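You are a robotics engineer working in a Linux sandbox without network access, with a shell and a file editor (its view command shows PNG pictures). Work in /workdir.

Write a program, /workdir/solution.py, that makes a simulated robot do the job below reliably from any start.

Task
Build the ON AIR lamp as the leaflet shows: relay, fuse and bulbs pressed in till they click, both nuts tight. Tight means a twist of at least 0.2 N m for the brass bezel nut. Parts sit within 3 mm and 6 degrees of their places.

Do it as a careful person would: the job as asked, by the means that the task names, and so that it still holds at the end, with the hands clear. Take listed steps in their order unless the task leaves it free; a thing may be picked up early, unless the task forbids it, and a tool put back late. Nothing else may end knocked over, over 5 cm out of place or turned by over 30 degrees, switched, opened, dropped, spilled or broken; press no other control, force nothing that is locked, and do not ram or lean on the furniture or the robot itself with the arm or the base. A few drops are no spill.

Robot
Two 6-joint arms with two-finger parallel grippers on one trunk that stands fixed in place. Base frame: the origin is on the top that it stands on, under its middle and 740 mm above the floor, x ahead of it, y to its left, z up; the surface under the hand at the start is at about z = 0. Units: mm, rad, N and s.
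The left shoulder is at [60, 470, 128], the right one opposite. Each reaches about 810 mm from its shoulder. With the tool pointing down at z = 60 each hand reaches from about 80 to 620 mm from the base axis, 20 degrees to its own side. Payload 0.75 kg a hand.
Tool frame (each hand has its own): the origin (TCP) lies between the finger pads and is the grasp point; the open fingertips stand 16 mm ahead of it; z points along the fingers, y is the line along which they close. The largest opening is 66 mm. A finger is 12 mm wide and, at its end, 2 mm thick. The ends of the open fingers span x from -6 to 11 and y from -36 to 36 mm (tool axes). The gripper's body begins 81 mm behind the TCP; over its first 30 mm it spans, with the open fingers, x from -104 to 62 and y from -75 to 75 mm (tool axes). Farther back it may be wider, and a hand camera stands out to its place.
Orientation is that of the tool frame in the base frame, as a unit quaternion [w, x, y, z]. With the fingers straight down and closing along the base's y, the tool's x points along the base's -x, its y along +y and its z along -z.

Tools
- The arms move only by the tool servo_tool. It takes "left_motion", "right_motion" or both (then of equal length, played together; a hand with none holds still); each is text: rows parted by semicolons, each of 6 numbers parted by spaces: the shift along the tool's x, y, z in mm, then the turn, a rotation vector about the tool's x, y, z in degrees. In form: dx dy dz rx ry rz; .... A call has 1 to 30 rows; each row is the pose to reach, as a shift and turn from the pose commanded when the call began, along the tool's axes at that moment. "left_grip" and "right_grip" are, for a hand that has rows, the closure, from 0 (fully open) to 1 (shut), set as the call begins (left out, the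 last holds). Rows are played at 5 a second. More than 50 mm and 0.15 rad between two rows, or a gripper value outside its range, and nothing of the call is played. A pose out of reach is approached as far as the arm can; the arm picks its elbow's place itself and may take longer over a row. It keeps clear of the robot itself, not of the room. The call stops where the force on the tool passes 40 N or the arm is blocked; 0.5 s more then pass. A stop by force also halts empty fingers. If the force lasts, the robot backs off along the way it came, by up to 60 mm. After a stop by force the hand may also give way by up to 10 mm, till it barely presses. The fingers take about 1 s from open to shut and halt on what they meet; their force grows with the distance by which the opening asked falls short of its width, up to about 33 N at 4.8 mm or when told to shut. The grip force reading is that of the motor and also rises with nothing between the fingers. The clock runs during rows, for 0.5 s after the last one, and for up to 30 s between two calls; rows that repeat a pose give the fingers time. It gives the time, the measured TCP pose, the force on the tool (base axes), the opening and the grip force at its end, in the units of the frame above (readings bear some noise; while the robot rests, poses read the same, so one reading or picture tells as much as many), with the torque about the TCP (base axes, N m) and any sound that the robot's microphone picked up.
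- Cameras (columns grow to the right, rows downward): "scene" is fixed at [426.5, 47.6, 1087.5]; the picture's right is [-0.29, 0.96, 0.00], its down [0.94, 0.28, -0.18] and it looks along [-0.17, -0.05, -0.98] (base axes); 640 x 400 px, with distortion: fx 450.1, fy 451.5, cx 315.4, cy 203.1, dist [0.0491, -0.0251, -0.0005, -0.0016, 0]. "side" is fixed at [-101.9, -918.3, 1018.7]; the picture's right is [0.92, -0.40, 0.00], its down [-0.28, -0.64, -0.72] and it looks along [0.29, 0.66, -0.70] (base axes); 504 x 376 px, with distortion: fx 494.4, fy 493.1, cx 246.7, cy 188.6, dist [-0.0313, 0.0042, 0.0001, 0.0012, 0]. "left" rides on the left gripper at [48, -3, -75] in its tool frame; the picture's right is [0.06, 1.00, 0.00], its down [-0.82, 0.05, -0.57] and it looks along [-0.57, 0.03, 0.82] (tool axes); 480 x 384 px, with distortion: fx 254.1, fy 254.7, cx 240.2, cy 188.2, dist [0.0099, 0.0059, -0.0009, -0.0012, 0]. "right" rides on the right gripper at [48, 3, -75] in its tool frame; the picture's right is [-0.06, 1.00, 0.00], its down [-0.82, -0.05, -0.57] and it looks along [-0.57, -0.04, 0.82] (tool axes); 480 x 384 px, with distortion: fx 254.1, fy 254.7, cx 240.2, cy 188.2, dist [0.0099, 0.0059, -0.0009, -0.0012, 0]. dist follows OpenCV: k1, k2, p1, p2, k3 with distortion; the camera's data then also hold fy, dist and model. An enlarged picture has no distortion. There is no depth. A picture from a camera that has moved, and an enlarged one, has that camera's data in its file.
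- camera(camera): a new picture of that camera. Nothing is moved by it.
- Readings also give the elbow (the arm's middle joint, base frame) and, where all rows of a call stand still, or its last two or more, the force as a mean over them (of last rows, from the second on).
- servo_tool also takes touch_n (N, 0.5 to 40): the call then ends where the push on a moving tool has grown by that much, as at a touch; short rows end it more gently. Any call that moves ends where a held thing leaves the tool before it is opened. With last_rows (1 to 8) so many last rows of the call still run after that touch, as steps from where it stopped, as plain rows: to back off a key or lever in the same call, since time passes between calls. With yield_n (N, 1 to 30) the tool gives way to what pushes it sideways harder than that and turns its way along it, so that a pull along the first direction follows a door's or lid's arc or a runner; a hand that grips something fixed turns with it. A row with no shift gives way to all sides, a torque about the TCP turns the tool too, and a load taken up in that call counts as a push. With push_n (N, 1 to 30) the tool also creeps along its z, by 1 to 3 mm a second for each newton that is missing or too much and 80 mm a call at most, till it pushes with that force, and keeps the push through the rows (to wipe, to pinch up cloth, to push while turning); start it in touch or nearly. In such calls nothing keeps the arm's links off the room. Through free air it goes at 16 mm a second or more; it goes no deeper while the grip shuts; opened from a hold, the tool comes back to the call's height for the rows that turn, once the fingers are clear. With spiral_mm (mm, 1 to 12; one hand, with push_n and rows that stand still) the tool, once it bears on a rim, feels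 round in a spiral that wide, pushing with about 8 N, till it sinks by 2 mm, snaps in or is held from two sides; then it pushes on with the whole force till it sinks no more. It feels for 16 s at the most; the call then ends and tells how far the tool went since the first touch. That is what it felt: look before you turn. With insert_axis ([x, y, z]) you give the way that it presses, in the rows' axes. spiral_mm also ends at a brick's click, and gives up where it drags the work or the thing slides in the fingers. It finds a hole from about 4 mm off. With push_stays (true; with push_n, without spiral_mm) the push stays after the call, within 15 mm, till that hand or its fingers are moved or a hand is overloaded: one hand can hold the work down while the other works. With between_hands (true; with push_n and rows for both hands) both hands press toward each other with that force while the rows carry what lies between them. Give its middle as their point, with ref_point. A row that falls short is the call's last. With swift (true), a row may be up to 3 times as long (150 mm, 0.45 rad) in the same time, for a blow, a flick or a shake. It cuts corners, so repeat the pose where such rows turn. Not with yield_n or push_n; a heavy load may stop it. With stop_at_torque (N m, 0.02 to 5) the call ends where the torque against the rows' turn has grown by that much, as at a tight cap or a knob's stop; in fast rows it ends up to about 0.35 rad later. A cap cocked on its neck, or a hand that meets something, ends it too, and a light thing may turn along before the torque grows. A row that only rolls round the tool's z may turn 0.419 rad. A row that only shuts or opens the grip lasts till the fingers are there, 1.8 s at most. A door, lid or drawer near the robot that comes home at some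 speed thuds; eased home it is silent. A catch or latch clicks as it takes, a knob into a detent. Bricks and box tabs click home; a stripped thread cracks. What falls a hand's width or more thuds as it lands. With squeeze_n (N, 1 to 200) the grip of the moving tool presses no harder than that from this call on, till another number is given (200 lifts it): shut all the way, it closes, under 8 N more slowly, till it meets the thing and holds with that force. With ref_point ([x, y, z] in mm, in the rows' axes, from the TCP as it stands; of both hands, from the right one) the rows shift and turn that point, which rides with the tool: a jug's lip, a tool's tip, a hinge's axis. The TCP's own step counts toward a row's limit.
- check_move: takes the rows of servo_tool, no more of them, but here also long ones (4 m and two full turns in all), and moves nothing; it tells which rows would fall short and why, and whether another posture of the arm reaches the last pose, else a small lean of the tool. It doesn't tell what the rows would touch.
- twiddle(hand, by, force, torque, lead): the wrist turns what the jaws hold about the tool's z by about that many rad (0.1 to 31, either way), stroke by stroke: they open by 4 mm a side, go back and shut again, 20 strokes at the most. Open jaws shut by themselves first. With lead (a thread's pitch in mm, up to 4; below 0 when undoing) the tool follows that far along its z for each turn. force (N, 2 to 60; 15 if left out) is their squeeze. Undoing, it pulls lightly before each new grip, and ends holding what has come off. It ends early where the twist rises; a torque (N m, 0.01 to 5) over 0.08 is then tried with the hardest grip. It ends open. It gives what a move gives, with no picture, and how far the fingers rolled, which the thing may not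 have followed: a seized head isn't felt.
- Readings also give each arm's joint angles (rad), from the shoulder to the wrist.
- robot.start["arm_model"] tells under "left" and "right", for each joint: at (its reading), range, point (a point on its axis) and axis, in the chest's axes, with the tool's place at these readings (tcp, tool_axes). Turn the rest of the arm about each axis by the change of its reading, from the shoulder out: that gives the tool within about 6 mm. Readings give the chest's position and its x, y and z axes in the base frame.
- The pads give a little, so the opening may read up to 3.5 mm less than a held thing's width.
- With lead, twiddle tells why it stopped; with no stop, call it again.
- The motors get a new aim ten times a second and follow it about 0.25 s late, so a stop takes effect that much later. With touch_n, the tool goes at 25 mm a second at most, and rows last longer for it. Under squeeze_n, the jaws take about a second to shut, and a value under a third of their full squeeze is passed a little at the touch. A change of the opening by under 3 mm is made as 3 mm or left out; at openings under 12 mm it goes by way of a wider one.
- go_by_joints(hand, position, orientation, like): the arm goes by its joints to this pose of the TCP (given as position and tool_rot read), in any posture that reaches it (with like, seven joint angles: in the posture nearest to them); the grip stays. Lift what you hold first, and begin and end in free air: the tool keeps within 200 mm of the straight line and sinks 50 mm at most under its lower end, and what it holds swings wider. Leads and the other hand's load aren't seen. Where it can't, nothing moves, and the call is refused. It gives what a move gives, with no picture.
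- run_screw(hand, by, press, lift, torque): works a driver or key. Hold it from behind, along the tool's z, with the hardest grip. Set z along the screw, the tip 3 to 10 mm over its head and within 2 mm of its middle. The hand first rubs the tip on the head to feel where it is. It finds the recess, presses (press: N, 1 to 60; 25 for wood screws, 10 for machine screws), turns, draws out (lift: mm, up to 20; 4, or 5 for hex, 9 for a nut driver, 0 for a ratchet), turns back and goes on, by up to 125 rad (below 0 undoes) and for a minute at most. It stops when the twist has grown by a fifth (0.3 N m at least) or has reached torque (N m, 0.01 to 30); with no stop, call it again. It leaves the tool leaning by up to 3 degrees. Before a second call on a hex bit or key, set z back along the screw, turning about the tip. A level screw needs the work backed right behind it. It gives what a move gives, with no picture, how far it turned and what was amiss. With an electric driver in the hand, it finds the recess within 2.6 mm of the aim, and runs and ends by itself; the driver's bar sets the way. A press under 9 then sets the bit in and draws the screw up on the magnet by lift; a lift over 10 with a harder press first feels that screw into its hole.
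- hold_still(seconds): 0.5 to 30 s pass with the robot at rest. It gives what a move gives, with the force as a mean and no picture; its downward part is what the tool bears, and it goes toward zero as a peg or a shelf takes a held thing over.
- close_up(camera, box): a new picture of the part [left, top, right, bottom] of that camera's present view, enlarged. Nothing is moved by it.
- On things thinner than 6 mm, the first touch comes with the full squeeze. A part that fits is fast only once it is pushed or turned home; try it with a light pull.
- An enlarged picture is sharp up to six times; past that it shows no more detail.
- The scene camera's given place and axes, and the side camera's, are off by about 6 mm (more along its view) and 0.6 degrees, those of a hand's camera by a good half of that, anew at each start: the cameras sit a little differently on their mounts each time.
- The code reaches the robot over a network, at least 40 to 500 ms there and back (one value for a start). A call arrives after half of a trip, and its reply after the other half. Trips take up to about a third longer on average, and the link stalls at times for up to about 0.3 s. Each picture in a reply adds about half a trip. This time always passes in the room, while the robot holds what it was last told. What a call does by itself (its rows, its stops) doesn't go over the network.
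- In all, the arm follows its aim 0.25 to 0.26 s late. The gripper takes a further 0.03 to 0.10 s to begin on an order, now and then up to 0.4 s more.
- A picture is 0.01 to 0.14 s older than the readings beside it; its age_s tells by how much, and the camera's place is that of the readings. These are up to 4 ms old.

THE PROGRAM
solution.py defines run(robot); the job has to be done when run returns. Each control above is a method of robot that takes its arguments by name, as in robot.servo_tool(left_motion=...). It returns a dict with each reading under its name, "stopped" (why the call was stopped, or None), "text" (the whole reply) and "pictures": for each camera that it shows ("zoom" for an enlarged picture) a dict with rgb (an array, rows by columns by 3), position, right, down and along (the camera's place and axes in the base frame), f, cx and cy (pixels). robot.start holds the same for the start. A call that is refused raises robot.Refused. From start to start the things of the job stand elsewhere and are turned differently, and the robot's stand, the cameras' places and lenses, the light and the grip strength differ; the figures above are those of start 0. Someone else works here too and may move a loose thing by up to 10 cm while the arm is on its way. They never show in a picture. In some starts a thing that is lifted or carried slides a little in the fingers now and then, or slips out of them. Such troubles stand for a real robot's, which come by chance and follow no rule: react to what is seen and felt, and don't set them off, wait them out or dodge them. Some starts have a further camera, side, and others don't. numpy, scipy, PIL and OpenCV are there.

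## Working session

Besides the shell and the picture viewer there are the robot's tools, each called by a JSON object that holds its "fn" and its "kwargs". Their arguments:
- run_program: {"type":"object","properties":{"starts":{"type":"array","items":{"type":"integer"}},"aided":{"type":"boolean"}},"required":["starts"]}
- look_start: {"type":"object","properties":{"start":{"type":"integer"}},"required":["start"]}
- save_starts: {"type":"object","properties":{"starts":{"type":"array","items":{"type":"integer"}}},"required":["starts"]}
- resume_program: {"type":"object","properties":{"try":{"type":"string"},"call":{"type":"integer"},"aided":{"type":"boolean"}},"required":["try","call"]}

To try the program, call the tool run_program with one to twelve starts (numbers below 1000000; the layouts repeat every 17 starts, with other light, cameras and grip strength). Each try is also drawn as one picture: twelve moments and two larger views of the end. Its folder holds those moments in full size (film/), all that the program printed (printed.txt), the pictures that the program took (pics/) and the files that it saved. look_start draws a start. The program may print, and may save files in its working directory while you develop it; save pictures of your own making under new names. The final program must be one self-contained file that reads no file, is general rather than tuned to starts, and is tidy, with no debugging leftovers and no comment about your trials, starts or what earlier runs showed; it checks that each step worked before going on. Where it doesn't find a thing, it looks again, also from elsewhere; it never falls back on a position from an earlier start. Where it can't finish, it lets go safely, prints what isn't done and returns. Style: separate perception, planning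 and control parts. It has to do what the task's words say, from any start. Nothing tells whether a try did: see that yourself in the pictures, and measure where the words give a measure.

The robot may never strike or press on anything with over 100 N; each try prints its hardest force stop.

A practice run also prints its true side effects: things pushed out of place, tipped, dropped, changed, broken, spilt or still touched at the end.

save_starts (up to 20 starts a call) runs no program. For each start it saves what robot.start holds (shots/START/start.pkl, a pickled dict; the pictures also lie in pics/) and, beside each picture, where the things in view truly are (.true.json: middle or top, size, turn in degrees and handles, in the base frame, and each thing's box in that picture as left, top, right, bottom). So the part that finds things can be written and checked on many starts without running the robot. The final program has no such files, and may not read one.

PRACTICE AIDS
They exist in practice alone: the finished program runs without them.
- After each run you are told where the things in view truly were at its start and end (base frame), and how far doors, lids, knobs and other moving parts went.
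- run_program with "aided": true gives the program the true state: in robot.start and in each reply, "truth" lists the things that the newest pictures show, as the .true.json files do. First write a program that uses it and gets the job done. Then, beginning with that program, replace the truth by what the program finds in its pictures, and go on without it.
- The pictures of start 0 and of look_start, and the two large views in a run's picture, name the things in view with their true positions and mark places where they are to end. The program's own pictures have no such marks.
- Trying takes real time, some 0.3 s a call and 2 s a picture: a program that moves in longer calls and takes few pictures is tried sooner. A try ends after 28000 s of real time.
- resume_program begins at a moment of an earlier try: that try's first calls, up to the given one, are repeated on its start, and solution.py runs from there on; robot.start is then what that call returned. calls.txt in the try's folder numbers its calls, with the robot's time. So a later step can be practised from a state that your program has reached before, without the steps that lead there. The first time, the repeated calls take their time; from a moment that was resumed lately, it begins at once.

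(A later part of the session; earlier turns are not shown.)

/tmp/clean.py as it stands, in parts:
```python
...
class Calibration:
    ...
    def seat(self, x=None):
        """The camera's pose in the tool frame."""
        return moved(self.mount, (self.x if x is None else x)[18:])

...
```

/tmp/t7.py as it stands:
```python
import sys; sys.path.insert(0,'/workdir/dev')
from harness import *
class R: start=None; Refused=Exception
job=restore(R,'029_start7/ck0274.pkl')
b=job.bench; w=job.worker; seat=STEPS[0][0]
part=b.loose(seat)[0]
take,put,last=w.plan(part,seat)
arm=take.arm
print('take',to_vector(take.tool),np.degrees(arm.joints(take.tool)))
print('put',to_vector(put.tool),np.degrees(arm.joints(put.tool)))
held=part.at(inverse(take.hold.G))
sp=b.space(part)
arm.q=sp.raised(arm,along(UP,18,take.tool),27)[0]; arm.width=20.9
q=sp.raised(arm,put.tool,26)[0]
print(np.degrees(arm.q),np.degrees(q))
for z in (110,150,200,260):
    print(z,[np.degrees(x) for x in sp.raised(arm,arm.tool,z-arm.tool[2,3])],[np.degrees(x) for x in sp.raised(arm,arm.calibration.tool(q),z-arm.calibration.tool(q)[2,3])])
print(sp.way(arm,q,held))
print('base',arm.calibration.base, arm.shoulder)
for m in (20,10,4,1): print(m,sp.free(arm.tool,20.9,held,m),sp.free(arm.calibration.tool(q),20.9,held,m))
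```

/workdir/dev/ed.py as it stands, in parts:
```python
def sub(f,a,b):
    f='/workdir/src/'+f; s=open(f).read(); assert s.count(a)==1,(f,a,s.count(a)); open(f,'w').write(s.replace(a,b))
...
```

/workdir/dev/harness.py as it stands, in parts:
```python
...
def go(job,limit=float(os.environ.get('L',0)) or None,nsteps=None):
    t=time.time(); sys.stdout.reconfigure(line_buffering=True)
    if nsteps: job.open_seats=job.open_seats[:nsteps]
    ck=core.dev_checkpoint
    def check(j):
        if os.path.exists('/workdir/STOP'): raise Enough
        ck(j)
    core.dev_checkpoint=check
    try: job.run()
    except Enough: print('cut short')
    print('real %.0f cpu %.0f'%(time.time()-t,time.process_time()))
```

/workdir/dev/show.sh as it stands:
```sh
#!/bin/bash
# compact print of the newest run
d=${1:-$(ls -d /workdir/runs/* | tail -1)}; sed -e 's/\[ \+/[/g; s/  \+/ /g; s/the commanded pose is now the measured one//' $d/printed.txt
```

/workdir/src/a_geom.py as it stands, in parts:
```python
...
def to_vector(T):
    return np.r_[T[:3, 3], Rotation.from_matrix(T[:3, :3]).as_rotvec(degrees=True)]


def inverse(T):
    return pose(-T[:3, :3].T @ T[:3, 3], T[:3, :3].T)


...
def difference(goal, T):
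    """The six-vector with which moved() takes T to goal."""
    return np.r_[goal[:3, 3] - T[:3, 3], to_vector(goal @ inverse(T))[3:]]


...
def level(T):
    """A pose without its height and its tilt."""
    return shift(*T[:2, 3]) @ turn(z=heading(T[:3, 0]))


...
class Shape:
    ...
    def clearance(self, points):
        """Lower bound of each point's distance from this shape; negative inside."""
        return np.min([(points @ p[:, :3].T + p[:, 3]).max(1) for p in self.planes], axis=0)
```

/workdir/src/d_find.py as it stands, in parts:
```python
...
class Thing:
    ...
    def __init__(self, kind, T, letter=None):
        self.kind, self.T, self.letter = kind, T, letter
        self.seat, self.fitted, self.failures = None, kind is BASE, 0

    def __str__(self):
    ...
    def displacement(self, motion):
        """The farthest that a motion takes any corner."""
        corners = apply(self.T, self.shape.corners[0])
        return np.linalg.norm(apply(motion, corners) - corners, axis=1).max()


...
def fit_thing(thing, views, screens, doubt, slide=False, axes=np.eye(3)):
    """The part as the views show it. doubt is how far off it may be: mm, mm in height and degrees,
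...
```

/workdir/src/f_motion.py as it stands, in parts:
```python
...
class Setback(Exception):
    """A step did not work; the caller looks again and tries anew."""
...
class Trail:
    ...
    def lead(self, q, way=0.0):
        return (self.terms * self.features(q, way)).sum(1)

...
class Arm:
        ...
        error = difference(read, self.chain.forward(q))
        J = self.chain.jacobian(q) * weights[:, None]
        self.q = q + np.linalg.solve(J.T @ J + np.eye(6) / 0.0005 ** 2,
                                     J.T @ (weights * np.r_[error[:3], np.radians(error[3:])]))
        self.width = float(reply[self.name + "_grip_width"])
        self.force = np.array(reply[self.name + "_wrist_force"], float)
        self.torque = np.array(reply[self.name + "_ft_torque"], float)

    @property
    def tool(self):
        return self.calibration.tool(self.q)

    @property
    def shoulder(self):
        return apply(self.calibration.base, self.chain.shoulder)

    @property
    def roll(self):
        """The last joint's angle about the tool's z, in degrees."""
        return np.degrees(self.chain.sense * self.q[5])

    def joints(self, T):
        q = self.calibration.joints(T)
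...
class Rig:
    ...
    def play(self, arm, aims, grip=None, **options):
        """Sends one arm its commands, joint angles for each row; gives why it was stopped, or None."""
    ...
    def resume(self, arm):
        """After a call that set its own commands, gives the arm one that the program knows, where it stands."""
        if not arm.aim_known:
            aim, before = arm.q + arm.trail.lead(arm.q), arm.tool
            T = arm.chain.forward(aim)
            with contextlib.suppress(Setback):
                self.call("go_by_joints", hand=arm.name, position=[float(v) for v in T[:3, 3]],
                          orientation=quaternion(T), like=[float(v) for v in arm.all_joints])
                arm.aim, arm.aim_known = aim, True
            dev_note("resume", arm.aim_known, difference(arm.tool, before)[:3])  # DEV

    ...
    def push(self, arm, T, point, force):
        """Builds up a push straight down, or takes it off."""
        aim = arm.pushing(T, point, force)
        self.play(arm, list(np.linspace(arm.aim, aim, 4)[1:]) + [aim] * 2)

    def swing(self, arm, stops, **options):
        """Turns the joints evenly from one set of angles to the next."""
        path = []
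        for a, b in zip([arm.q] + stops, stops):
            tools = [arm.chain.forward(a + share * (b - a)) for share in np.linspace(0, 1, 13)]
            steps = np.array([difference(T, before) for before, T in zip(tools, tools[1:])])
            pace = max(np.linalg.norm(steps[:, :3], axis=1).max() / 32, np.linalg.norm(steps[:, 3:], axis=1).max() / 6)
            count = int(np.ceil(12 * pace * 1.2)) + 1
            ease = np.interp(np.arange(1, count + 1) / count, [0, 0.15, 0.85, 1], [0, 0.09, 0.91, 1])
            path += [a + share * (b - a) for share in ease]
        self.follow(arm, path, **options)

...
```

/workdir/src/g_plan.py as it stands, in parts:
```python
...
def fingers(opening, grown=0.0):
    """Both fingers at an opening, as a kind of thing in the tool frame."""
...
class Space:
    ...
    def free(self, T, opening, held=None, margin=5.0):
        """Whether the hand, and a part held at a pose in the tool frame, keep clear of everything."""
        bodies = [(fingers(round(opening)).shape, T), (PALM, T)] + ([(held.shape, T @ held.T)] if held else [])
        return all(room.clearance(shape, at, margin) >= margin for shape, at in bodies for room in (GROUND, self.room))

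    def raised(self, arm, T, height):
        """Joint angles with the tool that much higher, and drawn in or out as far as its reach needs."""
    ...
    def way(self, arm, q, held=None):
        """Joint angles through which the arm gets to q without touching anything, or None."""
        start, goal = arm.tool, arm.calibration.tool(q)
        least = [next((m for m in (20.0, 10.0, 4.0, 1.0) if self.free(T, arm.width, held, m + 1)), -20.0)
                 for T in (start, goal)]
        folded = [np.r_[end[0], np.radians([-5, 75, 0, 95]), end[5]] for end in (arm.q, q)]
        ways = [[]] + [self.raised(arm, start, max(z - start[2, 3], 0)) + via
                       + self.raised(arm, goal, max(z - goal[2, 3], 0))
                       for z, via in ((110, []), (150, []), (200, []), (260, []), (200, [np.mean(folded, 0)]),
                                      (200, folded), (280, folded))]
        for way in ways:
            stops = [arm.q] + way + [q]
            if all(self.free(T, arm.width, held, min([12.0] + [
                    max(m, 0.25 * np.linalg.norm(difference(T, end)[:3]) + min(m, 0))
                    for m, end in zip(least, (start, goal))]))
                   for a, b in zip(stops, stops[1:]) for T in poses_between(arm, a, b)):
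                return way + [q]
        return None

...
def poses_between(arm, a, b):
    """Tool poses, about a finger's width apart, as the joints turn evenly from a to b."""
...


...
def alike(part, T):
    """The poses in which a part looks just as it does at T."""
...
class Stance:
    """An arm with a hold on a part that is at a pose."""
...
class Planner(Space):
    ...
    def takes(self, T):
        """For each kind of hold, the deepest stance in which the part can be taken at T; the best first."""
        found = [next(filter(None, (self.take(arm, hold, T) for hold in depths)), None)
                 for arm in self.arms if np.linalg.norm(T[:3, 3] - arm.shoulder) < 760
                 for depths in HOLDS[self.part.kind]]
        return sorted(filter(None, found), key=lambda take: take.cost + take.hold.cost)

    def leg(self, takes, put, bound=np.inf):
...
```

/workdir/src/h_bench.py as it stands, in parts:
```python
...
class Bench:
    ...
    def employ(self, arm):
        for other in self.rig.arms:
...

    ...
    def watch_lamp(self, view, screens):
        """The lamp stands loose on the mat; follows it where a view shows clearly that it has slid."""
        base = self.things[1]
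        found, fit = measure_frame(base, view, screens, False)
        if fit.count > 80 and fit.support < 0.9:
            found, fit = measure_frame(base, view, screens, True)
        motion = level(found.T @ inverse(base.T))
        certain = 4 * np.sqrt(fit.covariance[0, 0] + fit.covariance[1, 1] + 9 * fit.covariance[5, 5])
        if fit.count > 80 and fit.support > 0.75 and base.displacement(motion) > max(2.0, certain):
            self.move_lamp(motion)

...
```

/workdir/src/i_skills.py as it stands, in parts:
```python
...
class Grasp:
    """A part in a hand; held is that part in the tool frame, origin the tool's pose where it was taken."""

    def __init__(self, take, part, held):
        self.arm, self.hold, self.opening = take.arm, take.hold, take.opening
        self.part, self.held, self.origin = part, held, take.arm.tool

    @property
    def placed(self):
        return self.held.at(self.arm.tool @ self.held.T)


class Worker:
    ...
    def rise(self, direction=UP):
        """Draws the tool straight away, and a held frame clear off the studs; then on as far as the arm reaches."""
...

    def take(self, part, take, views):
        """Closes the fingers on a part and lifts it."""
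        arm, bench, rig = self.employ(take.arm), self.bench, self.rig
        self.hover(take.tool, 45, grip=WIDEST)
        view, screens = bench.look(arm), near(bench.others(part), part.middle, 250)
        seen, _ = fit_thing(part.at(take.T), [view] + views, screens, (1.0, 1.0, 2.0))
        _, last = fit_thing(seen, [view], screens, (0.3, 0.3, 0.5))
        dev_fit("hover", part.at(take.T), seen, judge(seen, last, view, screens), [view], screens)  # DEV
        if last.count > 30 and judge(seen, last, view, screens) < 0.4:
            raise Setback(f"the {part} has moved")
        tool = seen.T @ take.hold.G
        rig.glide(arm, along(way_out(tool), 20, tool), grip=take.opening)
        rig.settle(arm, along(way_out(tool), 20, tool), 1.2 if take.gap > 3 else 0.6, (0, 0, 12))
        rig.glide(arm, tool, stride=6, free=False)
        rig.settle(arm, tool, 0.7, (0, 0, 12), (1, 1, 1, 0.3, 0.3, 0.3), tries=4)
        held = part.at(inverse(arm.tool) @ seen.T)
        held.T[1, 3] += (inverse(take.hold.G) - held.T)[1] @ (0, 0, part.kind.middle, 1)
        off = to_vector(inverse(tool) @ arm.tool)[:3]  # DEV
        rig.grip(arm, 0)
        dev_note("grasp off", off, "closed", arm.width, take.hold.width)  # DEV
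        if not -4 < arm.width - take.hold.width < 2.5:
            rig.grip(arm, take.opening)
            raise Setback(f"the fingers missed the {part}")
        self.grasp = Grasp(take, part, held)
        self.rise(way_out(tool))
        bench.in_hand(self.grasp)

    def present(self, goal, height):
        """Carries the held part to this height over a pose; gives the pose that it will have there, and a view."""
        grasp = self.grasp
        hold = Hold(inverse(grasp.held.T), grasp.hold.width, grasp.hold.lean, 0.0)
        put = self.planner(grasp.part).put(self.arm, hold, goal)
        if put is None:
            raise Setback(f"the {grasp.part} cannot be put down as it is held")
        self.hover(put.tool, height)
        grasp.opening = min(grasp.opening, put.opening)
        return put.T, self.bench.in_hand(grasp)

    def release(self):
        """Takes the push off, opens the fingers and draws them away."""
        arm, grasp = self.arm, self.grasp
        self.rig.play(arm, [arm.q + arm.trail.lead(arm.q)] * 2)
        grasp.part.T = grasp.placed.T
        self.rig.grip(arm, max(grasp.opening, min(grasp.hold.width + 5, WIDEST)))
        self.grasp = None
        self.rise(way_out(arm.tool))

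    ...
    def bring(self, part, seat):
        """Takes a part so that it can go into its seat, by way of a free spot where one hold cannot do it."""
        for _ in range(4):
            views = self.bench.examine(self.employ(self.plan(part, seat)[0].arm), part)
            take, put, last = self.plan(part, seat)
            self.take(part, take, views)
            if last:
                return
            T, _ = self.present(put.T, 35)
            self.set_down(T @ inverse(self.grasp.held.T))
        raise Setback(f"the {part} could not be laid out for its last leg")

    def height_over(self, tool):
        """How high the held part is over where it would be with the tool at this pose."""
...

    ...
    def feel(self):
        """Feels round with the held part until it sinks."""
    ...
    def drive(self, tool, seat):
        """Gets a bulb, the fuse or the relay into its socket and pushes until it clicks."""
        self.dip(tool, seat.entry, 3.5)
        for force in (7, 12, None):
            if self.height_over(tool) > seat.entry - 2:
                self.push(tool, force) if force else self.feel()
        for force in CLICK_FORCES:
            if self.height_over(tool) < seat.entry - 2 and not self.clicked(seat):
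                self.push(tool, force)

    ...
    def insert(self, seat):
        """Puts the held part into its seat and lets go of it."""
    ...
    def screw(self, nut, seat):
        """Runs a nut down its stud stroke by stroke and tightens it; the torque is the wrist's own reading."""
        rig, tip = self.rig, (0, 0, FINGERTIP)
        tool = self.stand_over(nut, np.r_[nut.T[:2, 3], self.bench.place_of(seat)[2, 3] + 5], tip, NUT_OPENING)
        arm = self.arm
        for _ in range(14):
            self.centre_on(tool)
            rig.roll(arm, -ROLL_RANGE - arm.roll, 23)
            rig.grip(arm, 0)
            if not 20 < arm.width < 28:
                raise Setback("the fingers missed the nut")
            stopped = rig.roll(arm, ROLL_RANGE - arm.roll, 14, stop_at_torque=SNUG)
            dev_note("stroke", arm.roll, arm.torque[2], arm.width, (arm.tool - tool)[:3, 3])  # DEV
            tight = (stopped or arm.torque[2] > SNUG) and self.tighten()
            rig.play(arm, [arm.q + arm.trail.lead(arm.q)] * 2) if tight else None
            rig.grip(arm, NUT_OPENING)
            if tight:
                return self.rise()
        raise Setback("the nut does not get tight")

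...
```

```bash
cd /workdir; cat >> /tmp/t7.py <<'E'
start, goal = arm.tool, arm.calibration.tool(q)
for z in (110,150,200,260):
    stops=[arm.q]+sp.raised(arm,start,max(z-start[2,3],0))+sp.raised(arm,goal,max(z-goal[2,3],0))+[q]
    print('z',z)
    for a,bb in zip(stops,stops[1:]):
        for T in poses_between(arm,a,bb):
            c=[room.clearance(shape,at,20) for shape,at in [(fingers(21).shape,T),(PALM,T),(held.shape,T@held.T)] for room in (GROUND,sp.room)]
            if min(c)<12: print(T[:3,3],np.round(c,1), np.linalg.norm(difference(T,goal)[:3]), np.linalg.norm(difference(T,start)[:3]))
E
python /tmp/t7.py | tail -40
```

```text
[  4.93  24.   110.  ] [20. 20. 20.  8. 20. 20.] 35.10052896856328 301.19613234323396
[ 5.09 23.68 98.35] [20. 20. 20.  9. 20. 20.] 23.44827996415768 300.135627077388
[ 5.09 23.67 86.64] [20.  20.  20.   9.4 20.  17.3] 11.74803336029515 299.28563965528355
[ 4.93 24.   74.9 ] [20.  18.9 20.   9.4 20.  12.7] 0.0 298.6492487072679
z 150
[  4.93  24.   150.  ] [20.  20.  20.   9.4 20.  20. ] 75.10055561263665 308.9727182483416
[  5.38  23.07 137.6 ] [20.  20.  20.   9.4 20.  20. ] 62.713253180772114 306.69976135452583
[  5.65  22.5  125.15] [20.  20.  20.   8.4 20.  20. ] 50.273880286808144 304.63999265364123
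[  5.75  22.3  112.63] [20. 20. 20.  7. 20. 20.] 37.78247764624384 302.7994728938943
[  5.66  22.48 100.08] [20.  20.  20.   8.3 20.  20. ] 25.23931291826808 301.183968975575
[ 5.39 23.05 87.5 ] [20.  20.  20.   9.4 20.  18. ] 12.644897116427938 299.79889445531796
[ 4.93 24.   74.9 ] [20.  18.9 20.   9.4 20.  12.7] 0.0 298.6492487072679
z 200
[  4.93  24.   200.  ] [20.  20.  20.   9.4 20.  20. ] 125.10058945064881 325.41578322732977
[  5.72  22.3  187.71] [20.  20.  20.   8.2 20.  20. ] 112.83023058275907 321.9136060824294
[  6.35  20.96 175.35] [20.  20.  20.   7.6 20.  20. ] 100.50579649936401 318.5751360244246
[  6.8   19.99 162.92] [20.  20.  20.   9.4 20.  20. ] 88.1272624753357 315.4077491539469
[  7.08  19.4  150.42] [20.  20.  20.  10.1 20.  20. ] 75.69477128986715 312.4188894817013
[  7.18  19.18 137.88] [20.  20.  20.   9.4 20.  20. ] 63.2086504270993 309.61603068094405
[  7.1   19.35 125.31] [20.  20.  20.   7.9 20.  20. ] 50.669428559608285 307.0066313742652
[  6.83  19.91 112.71] [20.  20.  20.   7.9 20.  20. ] 38.07785123805456 304.5980840534822
[  6.38  20.87 100.1 ] [20. 20. 20.  9. 20. 20.] 25.434895716434458 302.39765792991125
[ 5.75 22.23 87.49] [20.  20.  20.   9.7 20.  18.4] 12.741784848806645 300.41243623263307
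[ 4.93 24.   74.9 ] [20.  18.9 20.   9.4 20.  12.7] 0.0 298.6492487072679
z 260
[  4.93  24.   260.  ] [20.  20.  20.   7.9 20.  20. ] 185.10063308306468 353.5717560942434
[  6.19  21.19 247.23] [20.  20.  20.   8.4 20.  20. ] 172.35715483176966 348.7278435653174
[  7.27  18.79 234.33] [20.  20.  20.  10.2 20.  20. ] 159.53746175250717 343.98839268861656
[  8.16  16.79 221.33] [20.  20.  20.   8.8 20.  20. ] 146.64172054884236 339.36161150202287
[  8.87  15.21 208.22] [20. 20. 20.  9. 20. 20.] 133.67023948089462 334.8561153197604
[  9.38  14.06 195.03] [20.  20.  20.  11.1 20.  20. ] 120.62349003335424 330.480933931847
[  9.7   13.34 181.77] [20.  20.  20.   9.7 20.  20. ] 107.50212799228372 326.2455122788956
[  9.82  13.06 168.44] [20.  20.  20.   8.4 20.  20. ] 94.30701381704252 322.15970344962614
[  9.74  13.23 155.08] [20.  20.  20.  10.3 20.  20. ] 81.03923219984392 318.2337528146242
[  9.46  13.85 141.68] [20. 20. 20. 11. 20. 20.] 67.70011071226877 314.47827211309897
[  8.97  14.94 128.28] [20.  20.  20.   9.1 20.  20. ] 54.29123744539984 310.9042023612637
[  8.28  16.49 114.88] [20.  20.  20.   7.8 20.  20. ] 40.814477558012506 307.5227645637384
[  7.37  18.51 101.5 ] [20.  20.  20.   8.9 20.  20. ] 27.27198865536128 304.34539739487946
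[ 6.26 21.02 88.17] [20.  20.  20.   9.9 20.  19.2] 13.666234929431102 301.38368128534404
[ 4.93 24.   74.9 ] [20.  18.9 20.   9.4 20.  12.7] 0.0 298.6492487072679
```

```bash
cd /workdir; for s in 2 9; do echo == $s; bash dev/show.sh runs/029_start$s | grep -E -B4 -A9 "not where" | cut -c1-250; done; for s in 1 6; do echo == $s; bash dev/show.sh runs/029_start$s | grep -E -B7 -A4 "LAMP" | cut -c1-200; done
```

```text
== 2
 height 0.24 
ck 129 SEAT fuse [-14. 24.] t=265
 plan fuse: right lean 45A w14.1 gap 7 G[-10. 0. 25.5] cost 0.6+0.9+0.3 
 #10 examine fuse score 0.21 moved [1.5 1.7 1.7] [-0.9 -1.3 -0.5] cal 0.8/0.18(0.97,180)
Setback: the fuse is not where it was seen.
ck 141 frame base 0.95 [-0.27 -0.05 1.49 -0.1 -0.23 -0.01]
 frame grid 1.0 [-0. 0.02 -0.07 -0.01 -0.01 0. ]
 frame bezel 0.98 [0.01 0.04 -0. 0.04 -0.02 0.01]
 survey: gr[110,,,0] be[203,,,0] N[-107,-161] A[-89,267] R[,28,303] O[,,,9,-327] I[165,417] nu[,144,-309] bu[,42,423] fu[,122,-221] nu[,,57,-232] bu[,233,-390] bu[,95,314] bu[,192,-222] bu[,32,227]
SEAT fuse [-14. 24.] t=298
 plan fuse: right lean 65B w14.1 gap 7 G[20.1 0. 20.5] cost 0.4+0.9+1.0 
 #11 examine fuse score 0.84 moved [-0.1 0.3 0.1] [1. 0.2 -0.5] cal 0.2/0.10(0.96,335)
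 plan fuse: right lean 65B w14.1 gap 7 G[20.1 0. 20.5] cost 0.3+0.9+1.0 
 #12 hover fuse score 0.75 moved [0. -0.1 -0. ] [-0.1 -0. 0.2] cal 0.3/0.15(0.96,127)
== 9
 height 0.34 
ck 137 SEAT fuse [-14. 24.] t=284
 plan fuse: right lean 55B w14.1 gap 7 G[18.4 0. 25. ] cost 0.5+1.0+0.8 
 #10 examine fuse score 0.00 moved [0. 0. 0.] [0. 0. 0.] cal 0.5/0.04(0.99,143)
Setback: the fuse is not where it was seen.
ck 149 frame base 0.96 [-2.09 -0.13 -0.57 -0.14 4.24 0.02]
 frame grid 1.0 [0.05 0.09 0.5 0.13 0.01 -0.02]
 frame bezel 1.0 [0.02 -0.06 -0.57 -0.35 -0.07 -0.01]
 survey: gr[110,,,0] be[203,,,0] N[,-96,-150] I[188,446] R[,13,329] A[-50,235] O[,-31,-411] nu[,142,-319] nu[,227,-225] bu[133,360] bu[119,430] fu[,,91,-269] bu[,,61,-321] bu[,,73,-246] bu[237,292]
SEAT fuse [-14. 24.] t=325
 plan fuse: right lean 55B w14.1 gap 7 G[18.4 0. 25. ] cost 0.1+1.0+0.8 
 #11 examine fuse score 0.82 moved [-0.5 0.6 0.5] [-1.7 -0.9 1.7] cal 0.4/0.07(0.92,109)
 plan fuse: right lean 65B w14.1 gap 4 G[22.8 0. 24.7] cost 0.9+1.5+1.5 
 #12 hover fuse score 0.75 moved [0.1 0. -0.1] [0. 0. 0.1] cal 0.4/0.13(0.99,193)
== 1
ck 138 SEAT fuse [-14. 24.] t=341
 plan fuse: right lean 55B w14.1 gap 7 G[18.4 0. 25. ] cost 0.4+1.0+1.1 
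 #10 examine fuse score 0.71 moved [-0.8 -0.5 0.6] [-0.2 -0.2 0.4] cal 0.2/0.08(0.94,221)
 plan fuse: right lean 55B w14.1 gap 7 G[18.4 0. 23.5] cost 0.4+0.8+1.1 
 #11 hover fuse score 0.76 moved [0. -0.1 -0.1] [0.1 0.1 -0.1] cal 0.6/0.05(0.95,106)
 grasp off [0.47 0.08 -0.44] closed 12.5 14.1
 #12 in hand fuse score 0.96 moved [0.2 0.1 0.2] [0. -0.2 -0. ] cal 0.5/0.09(0.98,105)
 LAMP MOVED [1.51 1.11 0. 0. 0. 0.35]
 #13 in hand fuse score 0.90 moved [0.1 -0.1 -0. ] [-0. 0.2 0. ] cal 1.4/0.40(0.97,348)
 seat [0.2 -0.04] 0.89 482
 lined up 0.31 2 sunk -0.99 [0.8 0.94] [-0.7 -6.2 5.9]
 push 7 [0.72 0.99 9.69] [0.9 3.8 6.9]
 push 12 [0.68 0.7 9.64] [1. 2. 12.9]
 [416 servo_tool] the right tool went since the first touch: [-1.4, -1.5, -5.0] | stopped in row 3 (right hand): it sank and bears again, or is held from two sides;  
 resume True [0.05 0.13 0.03]
 push 12 [-1.11 -0.48 4.59] [-1.4 -6.4 14.4]
 [422 servo_tool] heard: snap 
 push 18 [-1.44 -0.79 0.68] [0.3 0.7 18.5]
 inserted [-1.44 -0.79 0.68] 0.65 [0.3 0.7 18.5]
 LAMP MOVED [-1.61 -0.46 0. 0. 0. -0.24]
 seat [0.01 -0.04] 0.97 411
 #14 inspect fuse score 0.60 moved [0.1 -0.1 0.5] [0.2 -0. 0. ] cal 0.4/0.22(0.91,396)
 seat [0.09 -0.04] 0.99 427
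 #15 inspect fuse score 0.73 moved [0.2 -0. 0.5] [0.1 0.5 0. ] cal 0.8/0.22(0.98,354)
== 6
ck 131 SEAT fuse [-14. 24.] t=295
 plan fuse: right lean 55B w14.1 gap 7 G[18.4 0. 25. ] cost 0.8+1.0+0.8 
 #10 examine fuse score 0.88 moved [-0.4 0. 0.2] [0.1 0.1 -4.9] cal 0.2/0.09(0.95,183)
 plan fuse: right lean 55B w14.1 gap 7 G[18.4 0. 25. ] cost 0.4+1.0+0.8 
 #11 hover fuse score 0.76 moved [0.1 0. 0. ] [0.1 0.1 0.2] cal 0.8/0.06(1.00,84)
 grasp off [0.3 0.45 0.11] closed 12.5 14.1
 #12 in hand fuse score 0.88 moved [0. -0.1 0.1] [0. -0.1 -0. ] cal 0.0/0.00(0.00,8)
 LAMP MOVED [2.21 0.82 0. 0. 0. 0.35]
 #13 in hand fuse score 0.94 moved [0.2 -0.2 0.1] [0.1 0.2 -0.1] cal 1.9/0.46(0.98,344)
 seat [0.21 -0.11] 0.89 468
 lined up 0.71 12 sunk 0.65 [-0.02 1.03] [-1.1 -3.3 3.9]
 push 7 [-0.12 1.03 7. ] [2.4 2.9 7.3]
 push 12 [-0.19 0.78 5.37] [1.5 3.1 11.3]
 push 12 [-0.02 0.74 5.31] [1.8 4. 13.4]
 push 18 [-0. 0.68 4.23] [0.7 1.6 19. ]
 [388 servo_tool] heard: snap 
 push 24 [-0.51 0.08 0.76] [0. 0.3 25.8]
 inserted [-0.51 0.08 0.76] 0.54 [0. 0.3 25.8]
 LAMP MOVED [-1.69 -0.78 0. 0. 0. -0.16]
 seat [0.03 0.03] 0.96 389
 #14 inspect fuse score 0.83 moved [0.2 -0.1 1.1] [0. -0. 0.] cal 0.4/0.33(0.89,385)
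 height 1.11 
ck 179 SEAT bulb [0. -24.] t=400
```

```bash
cd /workdir; cat > /tmp/e.py <<'E'
import sys; sys.path.insert(0,'/workdir/dev')
from ed import *
sub('g_plan.py','''        for way in ways:
            stops = [arm.q] + way + [q]
            if all(self.free(T, arm.width, held, min([12.0] + [
''','''        for wanted, way in itertools.product((12.0, 6.0, 2.0), ways):
            stops = [arm.q] + way + [q]
            if all(self.free(T, arm.width, held, min([wanted] + [
''')
sub('g_plan.py','''        return sorted(filter(None, found), key=lambda take: take.cost + take.hold.cost)
''','''        found = list(filter(None, found))
        for take in found:
            take.cost += 0.7 * self.part.tried.count(take.manner)
        return sorted(found, key=lambda take: take.cost + take.hold.cost)
''')
sub('g_plan.py','''    @property
    def opening(self):
''','''    @property
    def manner(self):
        return self.arm.name, self.hold.width, round(self.hold.lean / 25)

    @property
    def opening(self):
''')
sub('d_find.py','''        self.seat, self.fitted, self.failures = None, kind is BASE, 0
''','''        self.seat, self.fitted, self.failures, self.tried = None, kind is BASE, 0, []
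''')
sub('i_skills.py','''    """A part in a hand; held is that part in the tool frame, origin the tool's pose where it was taken."""

    def __init__(self, take, part, held):
        self.arm, self.hold, self.opening = take.arm, take.hold, take.opening
''','''    """A part in a hand; held is that part in the tool frame, origin the tool's pose where it was taken."""

    def __init__(self, take, put, part, held):
        self.arm, self.hold, self.opening, self.put = take.arm, take.hold, take.opening, put
''')
sub('i_skills.py','''    def take(self, part, take, views):
        """Closes the fingers on a part and lifts it."""
        arm, bench, rig = self.employ(take.arm), self.bench, self.rig
''','''    def take(self, part, take, put, views):
        """Closes the fingers on a part and lifts it."""
        arm, bench, rig = self.employ(take.arm), self.bench, self.rig
        part.tried.append(take.manner)
''')
sub('i_skills.py','Grasp(take, part, held)','Grasp(take, put, part, held)')
sub('i_skills.py','self.take(part, take, views)','self.take(part, take, put, views)')
sub('i_skills.py','''        if put is None:
            raise Setback(f"the {grasp.part} cannot be put down as it is held")
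''','''        if put is None:
            slip = np.abs(to_vector(grasp.held.T @ grasp.hold.G))
            if slip[:3].max() > 3 or slip[3:].max() > 7:
                raise Setback(f"the {grasp.part} cannot be put down as it is held")
            T = min(alike(grasp.part, goal), key=lambda T: np.abs(T - grasp.put.T)[:3, :3].sum())
            put = Stance(self.arm, hold, T, grasp.put.gap, 0.0)
''')
sub('h_bench.py','''        motion = level(found.T @ inverse(base.T))
        certain''','''        if base.displacement(level(found.T @ inverse(base.T))) > 1.5:
            found, fit = fit_thing(found, [view], screens, (1.5, 1.5, 1.5, 0.3, 0.3, 0.5))
        motion = level(found.T) @ inverse(level(base.T))
        certain''')
sub('h_bench.py','max(2.0, certain)','max(2.5, certain)')
sub('i_skills.py','''        for force in (7, 12, None):
            if self.height_over(tool) > seat.entry - 2:
                self.push(tool, force) if force else self.feel()
''','''        for force in (7, 12):
            if self.height_over(tool) > seat.entry - 2:
                self.push(tool, force)
        if self.height_over(tool) > seat.entry - 2:
            self.feel()
''')
sub('i_skills.py','''            rig.play(arm, [arm.q + arm.trail.lead(arm.q)] * 2) if tight else None
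''','''            if tight:
                rig.relax(arm)
''')
sub('i_skills.py','''        self.rig.play(arm, [arm.q + arm.trail.lead(arm.q)] * 2)
        grasp.part.T''','''        self.rig.relax(arm)
        grasp.part.T''')
sub('i_skills.py','''        rig.play(arm, [arm.q + arm.trail.lead(arm.q)] * 2)
        self.rise()''','''        rig.relax(arm)
        self.rise()''')
sub('f_motion.py','''    def swing(self, arm, stops, **options):''','''    def relax(self, arm):
        """Takes off whatever the tool pushes with, where it stands."""
        self.play(arm, [arm.q + arm.trail.lead(arm.q)] * 2)

    def swing(self, arm, stops, **options):''')
sub('f_motion.py','''            aim, before = arm.q + arm.trail.lead(arm.q), arm.tool
''','''            aim = arm.q + arm.trail.lead(arm.q)
            before = arm.tool  # DEV
''')
sub('f_motion.py','''        """Builds up a push straight down, or takes it off."""''','''        """Builds up a push straight down."""''')
E
python /tmp/e.py; cat >> dev/harness.py <<'E'
def pad():
    print('.\n'*1500)
E
sed -i "s/    print('real %.0f cpu %.0f'%(time.time()-t,time.process_time()))/    print('real %.0f cpu %.0f'%(time.time()-t,time.process_time())); print(' '*4000)/" dev/harness.py; python /tmp/t7.py | head -12 | tail -4; python dev/build.py dev; ls STOP; nproc; free -g
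```

```text
[array([0.29, 0.45, 1.39, 0.23, 2.02, 0.26]), array([ 1.43,  0.27,  1.69, -0.85,  1.17,  1.72]), array([ 1.43,  0.38,  1.79, -0.92,  1.04,  1.9 ])]
base [[   1.      0.02    0.   -257.62]
 [  -0.02    1.      0.    -14.21]
 [   0.      0.      1.      0.  ]
2
               total        used        free      shared  buff/cache   available
Mem:               3           0           3           0           0           3
Swap:              0           0           0ls: cannot access 'STOP': No such file or directory
```

{"fn": "run_program", "kwargs": {"starts": [1,3,7,10,11,13], "aided": true}}

```text
start 1: the program ran to its end; ended at 443 s after 227 calls; force stops 1, the hardest at 43 N; side effects: none; picture: runs/030_start1/film.png
truly, at the start (base frame, mm): white reflector grid middle [370.0, 35.0, 32.0], turned -90.0 degrees; red letter lens middle [170.0, -60.0, 17.0], turned -38.0 degrees; red letter lens middle [230.0, -377.0, 17.0], turned 88.0 degrees; red letter lens middle [147.0, 274.0, 11.0], turned 120.0 degrees; red letter lens middle [453.0, 473.0, 11.0], turned -68.0 degrees; red letter lens middle [282.0, 366.0, 21.0], turned -115.0 degrees; black lamp bezel middle [463.0, 35.0, 22.0], turned -90.0 degrees; blue tally relay middle [323.0, 259.0, 19.0], turned -18.0 degrees; orange fuse carrier middle [296.0, -186.0, 17.0], turned 136.0 degrees; push-in bulb middle [477.0, 261.0, 19.0], turned -60.0 degrees; push-in bulb middle [381.0, 459.0, 9.0], turned 60.0 degrees; push-in bulb middle [318.0, 460.0, 9.0], turned -122.0 degrees; push-in bulb middle [307.0, -274.0, 19.0], turned -61.0 degrees; push-in bulb middle [339.0, -359.0, 19.0], turned -146.0 degrees; brass bezel nut middle [504.0, -340.0, 17.0], turned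 21.0 degrees; brass bezel nut middle [379.0, -269.0, 17.0], turned 25.0 degrees
truly, at the end (base frame, mm): white reflector grid middle [335.0, -31.0, 32.0], turned -92.0 degrees; red letter lens middle [170.0, -60.0, 17.0], turned -37.0 degrees; red letter lens middle [230.0, -378.0, 17.0], turned 89.0 degrees; red letter lens middle [147.0, 274.0, 11.0], turned 120.0 degrees; red letter lens middle [453.0, 473.0, 11.0], turned -68.0 degrees; red letter lens middle [282.0, 366.0, 21.0], turned -115.0 degrees; black lamp bezel middle [463.0, 35.0, 22.0], turned -90.0 degrees; blue tally relay middle [272.0, 59.0, 35.0], turned 90.0 degrees; orange fuse carrier middle [295.0, -187.0, 17.0], turned -135.0 degrees; push-in bulb middle [474.0, 260.0, 19.0], turned -150.0 degrees; push-in bulb middle [381.0, 459.0, 9.0], turned 60.0 degrees; push-in bulb middle [318.0, 460.0, 9.0], turned -122.0 degrees; push-in bulb middle [309.0, -272.0, 19.0], turned 28.0 degrees; push-in bulb middle [341.0, -362.0, 19.0], turned -57.0 degrees; brass bezel nut middle [504.0, -340.0, 17.0], turned 21.0 degrees; brass bezel nut middle [379.0, -269.0, 17.0], turned 25.0 degrees

start 3: the program ran to its end; ended at 1878 s after 946 calls; force stops 0; side effects: none; picture: runs/030_start3/film.png
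truly, at the start (base frame, mm): white reflector grid middle [370.0, 35.0, 32.0], turned -90.0 degrees; red letter lens middle [172.0, -74.0, 17.0], turned 174.0 degrees; red letter lens middle [175.0, -313.0, 18.0], turned -178.0 degrees; red letter lens middle [292.0, 301.0, 21.0], turned 107.0 degrees; red letter lens middle [423.0, 493.0, 11.0], turned 113.0 degrees; red letter lens middle [193.0, 373.0, 21.0], turned -112.0 degrees; black lamp bezel middle [463.0, 35.0, 22.0], turned -90.0 degrees; blue tally relay middle [348.0, 401.0, 19.0], turned 179.0 degrees; orange fuse carrier middle [358.0, -237.0, 17.0], turned -102.0 degrees; push-in bulb middle [425.0, 431.0, 19.0], turned -53.0 degrees; push-in bulb middle [490.0, 354.0, 19.0], turned 43.0 degrees; push-in bulb middle [383.0, 335.0, 19.0], turned 121.0 degrees; push-in bulb middle [495.0, -336.0, 19.0], turned -25.0 degrees; push-in bulb middle [420.0, -193.0, 19.0], turned 168.0 degrees; brass bezel nut middle [402.0, -360.0, 17.0], turned 30.0 degrees; brass bezel nut middle [398.0, -239.0, 17.0], turned -155.0 degrees
truly, at the end (base frame, mm): white reflector grid middle [257.0, 36.0, 48.0], turned -90.0 degrees; red letter lens middle [257.0, 155.0, 71.0], turned 90.0 degrees; red letter lens middle [257.0, 107.0, 71.0], turned 89.0 degrees; red letter lens middle [256.0, 12.0, 71.0], turned -90.0 degrees; red letter lens middle [256.0, -37.0, 71.0], turned -91.0 degrees; red letter lens middle [256.0, -85.0, 71.0], turned -90.0 degrees; black lamp bezel middle [257.0, 36.0, 73.0], turned -90.0 degrees; blue tally relay middle [270.0, 60.0, 36.0], turned 89.0 degrees; orange fuse carrier middle [244.0, 60.0, 33.0], turned 154.0 degrees; push-in bulb middle [259.0, 156.0, 37.0], turned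 -166.0 degrees; push-in bulb middle [258.0, 108.0, 37.0], turned -163.0 degrees; push-in bulb middle [257.0, 12.0, 37.0], turned 167.0 degrees; push-in bulb middle [257.0, -84.0, 37.0], turned 117.0 degrees; push-in bulb middle [257.0, -36.0, 37.0], turned 164.0 degrees; brass bezel nut middle [256.0, -122.0, 83.0], turned -38.0 degrees; brass bezel nut middle [259.0, 194.0, 83.0], turned -40.0 degrees

start 7: the program ran to its end; ended at 2036 s after 1061 calls; force stops 1, the hardest at 46 N; side effects: none; picture: runs/030_start7/film.png
truly, at the start (base frame, mm): white reflector grid middle [370.0, 35.0, 32.0], turned -90.0 degrees; red letter lens middle [152.0, -309.0, 11.0], turned 7.0 degrees; red letter lens middle [147.0, -78.0, 11.0], turned 53.0 degrees; red letter lens middle [286.0, 331.0, 21.0], turned 123.0 degrees; red letter lens middle [417.0, 492.0, 11.0], turned -71.0 degrees; red letter lens middle [147.0, 340.0, 11.0], turned 81.0 degrees; black lamp bezel middle [463.0, 35.0, 22.0], turned -90.0 degrees; blue tally relay middle [336.0, 262.0, 19.0], turned 123.0 degrees; orange fuse carrier middle [473.0, -158.0, 17.0], turned -18.0 degrees; push-in bulb middle [493.0, 279.0, 19.0], turned -81.0 degrees; push-in bulb middle [491.0, 323.0, 19.0], turned -96.0 degrees; push-in bulb middle [416.0, 253.0, 19.0], turned -137.0 degrees; push-in bulb middle [361.0, -220.0, 19.0], turned -90.0 degrees; push-in bulb middle [392.0, -291.0, 19.0], turned 163.0 degrees; brass bezel nut middle [489.0, -210.0, 17.0], turned 42.0 degrees; brass bezel nut middle [494.0, -328.0, 17.0], turned -156.0 degrees
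truly, at the end (base frame, mm): white reflector grid middle [251.0, 31.0, 48.0], turned -93.0 degrees; red letter lens middle [257.0, 151.0, 71.0], turned -93.0 degrees; red letter lens middle [255.0, 103.0, 71.0], turned 87.0 degrees; red letter lens middle [251.0, 7.0, 71.0], turned -93.0 degrees; red letter lens middle [249.0, -41.0, 71.0], turned 87.0 degrees; red letter lens middle [247.0, -88.0, 71.0], turned -93.0 degrees; black lamp bezel middle [252.0, 31.0, 73.0], turned -93.0 degrees; blue tally relay middle [265.0, 55.0, 35.0], turned 88.0 degrees; push-in bulb middle [255.0, 103.0, 37.0], turned 145.0 degrees; push-in bulb middle [258.0, 151.0, 37.0], turned -140.0 degrees; push-in bulb middle [251.0, 7.0, 37.0], turned 131.0 degrees; push-in bulb middle [247.0, -89.0, 37.0], turned -150.0 degrees; brass bezel nut middle [259.0, 189.0, 83.0], turned 94.0 degrees; brass bezel nut middle [245.0, -127.0, 83.0], turned 147.0 degrees; teal t-shirt middle [319.0, -534.0, 36.0], its own corners (two of the hem, then the upper outer ends) [[395.0, -537.0, 1.0], [312.0, -563.0, 2.0], [292.0, -445.0, 10.0], [374.0, -600.0, 1.0]], the middle of its top edge [236.0, -476.0, 2.0], 17% lying open

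start 10: the program ran to its end; ended at 1639 s after 861 calls; force stops 0; side effects: none; picture: runs/030_start10/film.png
truly, at the start (base frame, mm): white reflector grid middle [370.0, 35.0, 32.0], turned -90.0 degrees; red letter lens middle [187.0, -345.0, 21.0], turned -64.0 degrees; red letter lens middle [153.0, -179.0, 15.0], turned 142.0 degrees; red letter lens middle [283.0, 289.0, 21.0], turned -176.0 degrees; red letter lens middle [509.0, 445.0, 18.0], turned 139.0 degrees; red letter lens middle [157.0, 285.0, 16.0], turned 111.0 degrees; black lamp bezel middle [463.0, 35.0, 22.0], turned -90.0 degrees; blue tally relay middle [308.0, 473.0, 9.0], turned -178.0 degrees; orange fuse carrier middle [533.0, -363.0, 7.0], turned 60.0 degrees; push-in bulb middle [402.0, 334.0, 19.0], turned 65.0 degrees; push-in bulb middle [303.0, 424.0, 19.0], turned 12.0 degrees; push-in bulb middle [395.0, 476.0, 9.0], turned 110.0 degrees; push-in bulb middle [383.0, -263.0, 19.0], turned -31.0 degrees; push-in bulb middle [376.0, -157.0, 19.0], turned 81.0 degrees; brass bezel nut middle [377.0, -215.0, 17.0], turned 86.0 degrees; brass bezel nut middle [338.0, -256.0, 17.0], turned -96.0 degrees
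truly, at the end (base frame, mm): white reflector grid middle [258.0, 33.0, 48.0], turned -90.0 degrees; red letter lens middle [258.0, 153.0, 71.0], turned 90.0 degrees; red letter lens middle [258.0, 105.0, 71.0], turned 90.0 degrees; red letter lens middle [258.0, 10.0, 71.0], turned -90.0 degrees; red letter lens middle [258.0, -39.0, 71.0], turned 90.0 degrees; red letter lens middle [257.0, -86.0, 71.0], turned -90.0 degrees; black lamp bezel middle [258.0, 33.0, 73.0], turned -90.0 degrees; blue tally relay middle [270.0, 58.0, 35.0], turned 90.0 degrees; orange fuse carrier middle [244.0, 58.0, 32.0], turned -65.0 degrees; push-in bulb middle [258.0, -86.0, 37.0], turned 131.0 degrees; push-in bulb middle [258.0, 106.0, 37.0], turned 149.0 degrees; push-in bulb middle [258.0, 154.0, 37.0], turned 175.0 degrees; push-in bulb middle [258.0, -38.0, 37.0], turned -134.0 degrees; push-in bulb middle [258.0, 10.0, 37.0], turned -165.0 degrees; brass bezel nut middle [258.0, 192.0, 83.0], turned 14.0 degrees; brass bezel nut middle [259.0, -124.0, 83.0], turned -50.0 degrees

start 11: the program ran to its end; ended at 2349 s after 1131 calls; force stops 1, the hardest at 40 N; side effects: none; picture: runs/030_start11/film.png
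truly, at the start (base frame, mm): white reflector grid middle [370.0, 35.0, 32.0], turned -90.0 degrees; red letter lens middle [167.0, -253.0, 17.0], turned -36.0 degrees; red letter lens middle [189.0, -334.0, 21.0], turned 116.0 degrees; red letter lens middle [157.0, 276.0, 13.0], turned -92.0 degrees; red letter lens middle [321.0, 443.0, 19.0], turned -18.0 degrees; red letter lens middle [214.0, 381.0, 21.0], turned 28.0 degrees; black lamp bezel middle [463.0, 35.0, 22.0], turned -90.0 degrees; blue tally relay middle [441.0, 254.0, 19.0], turned -152.0 degrees; orange fuse carrier middle [380.0, -314.0, 17.0], turned 132.0 degrees; push-in bulb middle [480.0, 392.0, 19.0], turned 46.0 degrees; push-in bulb middle [459.0, 468.0, 9.0], turned -148.0 degrees; push-in bulb middle [391.0, 378.0, 19.0], turned -36.0 degrees; push-in bulb middle [490.0, -331.0, 19.0], turned -129.0 degrees; push-in bulb middle [305.0, -269.0, 19.0], turned -21.0 degrees; brass bezel nut middle [411.0, -244.0, 17.0], turned -152.0 degrees; brass bezel nut middle [499.0, -239.0, 17.0], turned -136.0 degrees
truly, at the end (base frame, mm): white reflector grid middle [252.0, 30.0, 48.0], turned -92.0 degrees; red letter lens middle [256.0, 149.0, 71.0], turned -92.0 degrees; red letter lens middle [255.0, 101.0, 71.0], turned -92.0 degrees; red letter lens middle [251.0, 6.0, 71.0], turned -92.0 degrees; red letter lens middle [249.0, -42.0, 71.0], turned -92.0 degrees; red letter lens middle [248.0, -90.0, 71.0], turned -92.0 degrees; black lamp bezel middle [252.0, 30.0, 73.0], turned -92.0 degrees; blue tally relay middle [265.0, 53.0, 35.0], turned 87.0 degrees; orange fuse carrier middle [239.0, 54.0, 32.0], turned 11.0 degrees; push-in bulb middle [255.0, 102.0, 37.0], turned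 -105.0 degrees; push-in bulb middle [257.0, 150.0, 37.0], turned -153.0 degrees; push-in bulb middle [252.0, 6.0, 37.0], turned -168.0 degrees; push-in bulb middle [248.0, -90.0, 37.0], turned -180.0 degrees; push-in bulb middle [250.0, -42.0, 37.0], turned -167.0 degrees; brass bezel nut middle [246.0, -128.0, 83.0], turned -115.0 degrees; brass bezel nut middle [259.0, 188.0, 83.0], turned 104.0 degrees

start 13: the program ran to its end; ended at 909 s after 464 calls; force stops 0; side effects: none; picture: runs/030_start13/film.png
truly, at the start (base frame, mm): white reflector grid middle [370.0, 35.0, 32.0], turned -90.0 degrees; red letter lens middle [253.0, -223.0, 21.0], turned 67.0 degrees; red letter lens middle [229.0, -376.0, 18.0], turned 165.0 degrees; red letter lens middle [264.0, 278.0, 21.0], turned -45.0 degrees; red letter lens middle [345.0, 431.0, 21.0], turned 170.0 degrees; red letter lens middle [145.0, 224.0, 11.0], turned 76.0 degrees; black lamp bezel middle [463.0, 35.0, 22.0], turned -90.0 degrees; blue tally relay middle [427.0, 473.0, 9.0], turned 110.0 degrees; orange fuse carrier middle [336.0, -311.0, 17.0], turned 62.0 degrees; push-in bulb middle [334.0, 363.0, 19.0], turned 59.0 degrees; push-in bulb middle [380.0, 239.0, 19.0], turned 153.0 degrees; push-in bulb middle [484.0, 262.0, 19.0], turned 65.0 degrees; push-in bulb middle [317.0, -179.0, 19.0], turned 176.0 degrees; push-in bulb middle [351.0, -407.0, 8.0], turned 96.0 degrees; brass bezel nut middle [388.0, -199.0, 17.0], turned -150.0 degrees; brass bezel nut middle [296.0, -358.0, 17.0], turned 21.0 degrees
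truly, at the end (base frame, mm): white reflector grid middle [370.0, 35.0, 32.0], turned -90.0 degrees; red letter lens middle [253.0, -223.0, 21.0], turned 67.0 degrees; red letter lens middle [229.0, -376.0, 18.0], turned 166.0 degrees; red letter lens middle [264.0, 278.0, 21.0], turned -45.0 degrees; red letter lens middle [345.0, 431.0, 21.0], turned 170.0 degrees; red letter lens middle [145.0, 224.0, 11.0], turned 76.0 degrees; black lamp bezel middle [463.0, 35.0, 22.0], turned -90.0 degrees; blue tally relay middle [272.0, 59.0, 35.0], turned 90.0 degrees; orange fuse carrier middle [246.0, 59.0, 32.0], turned -122.0 degrees; push-in bulb middle [260.0, 155.0, 37.0], turned -102.0 degrees; push-in bulb middle [260.0, 11.0, 37.0], turned -116.0 degrees; push-in bulb middle [260.0, 107.0, 37.0], turned -136.0 degrees; push-in bulb middle [260.0, -37.0, 37.0], turned -147.0 degrees; push-in bulb middle [352.0, -392.0, 9.0], turned -105.0 degrees; brass bezel nut middle [388.0, -199.0, 17.0], turned -150.0 degrees; brass bezel nut middle [296.0, -358.0, 17.0], turned 22.0 degrees
```

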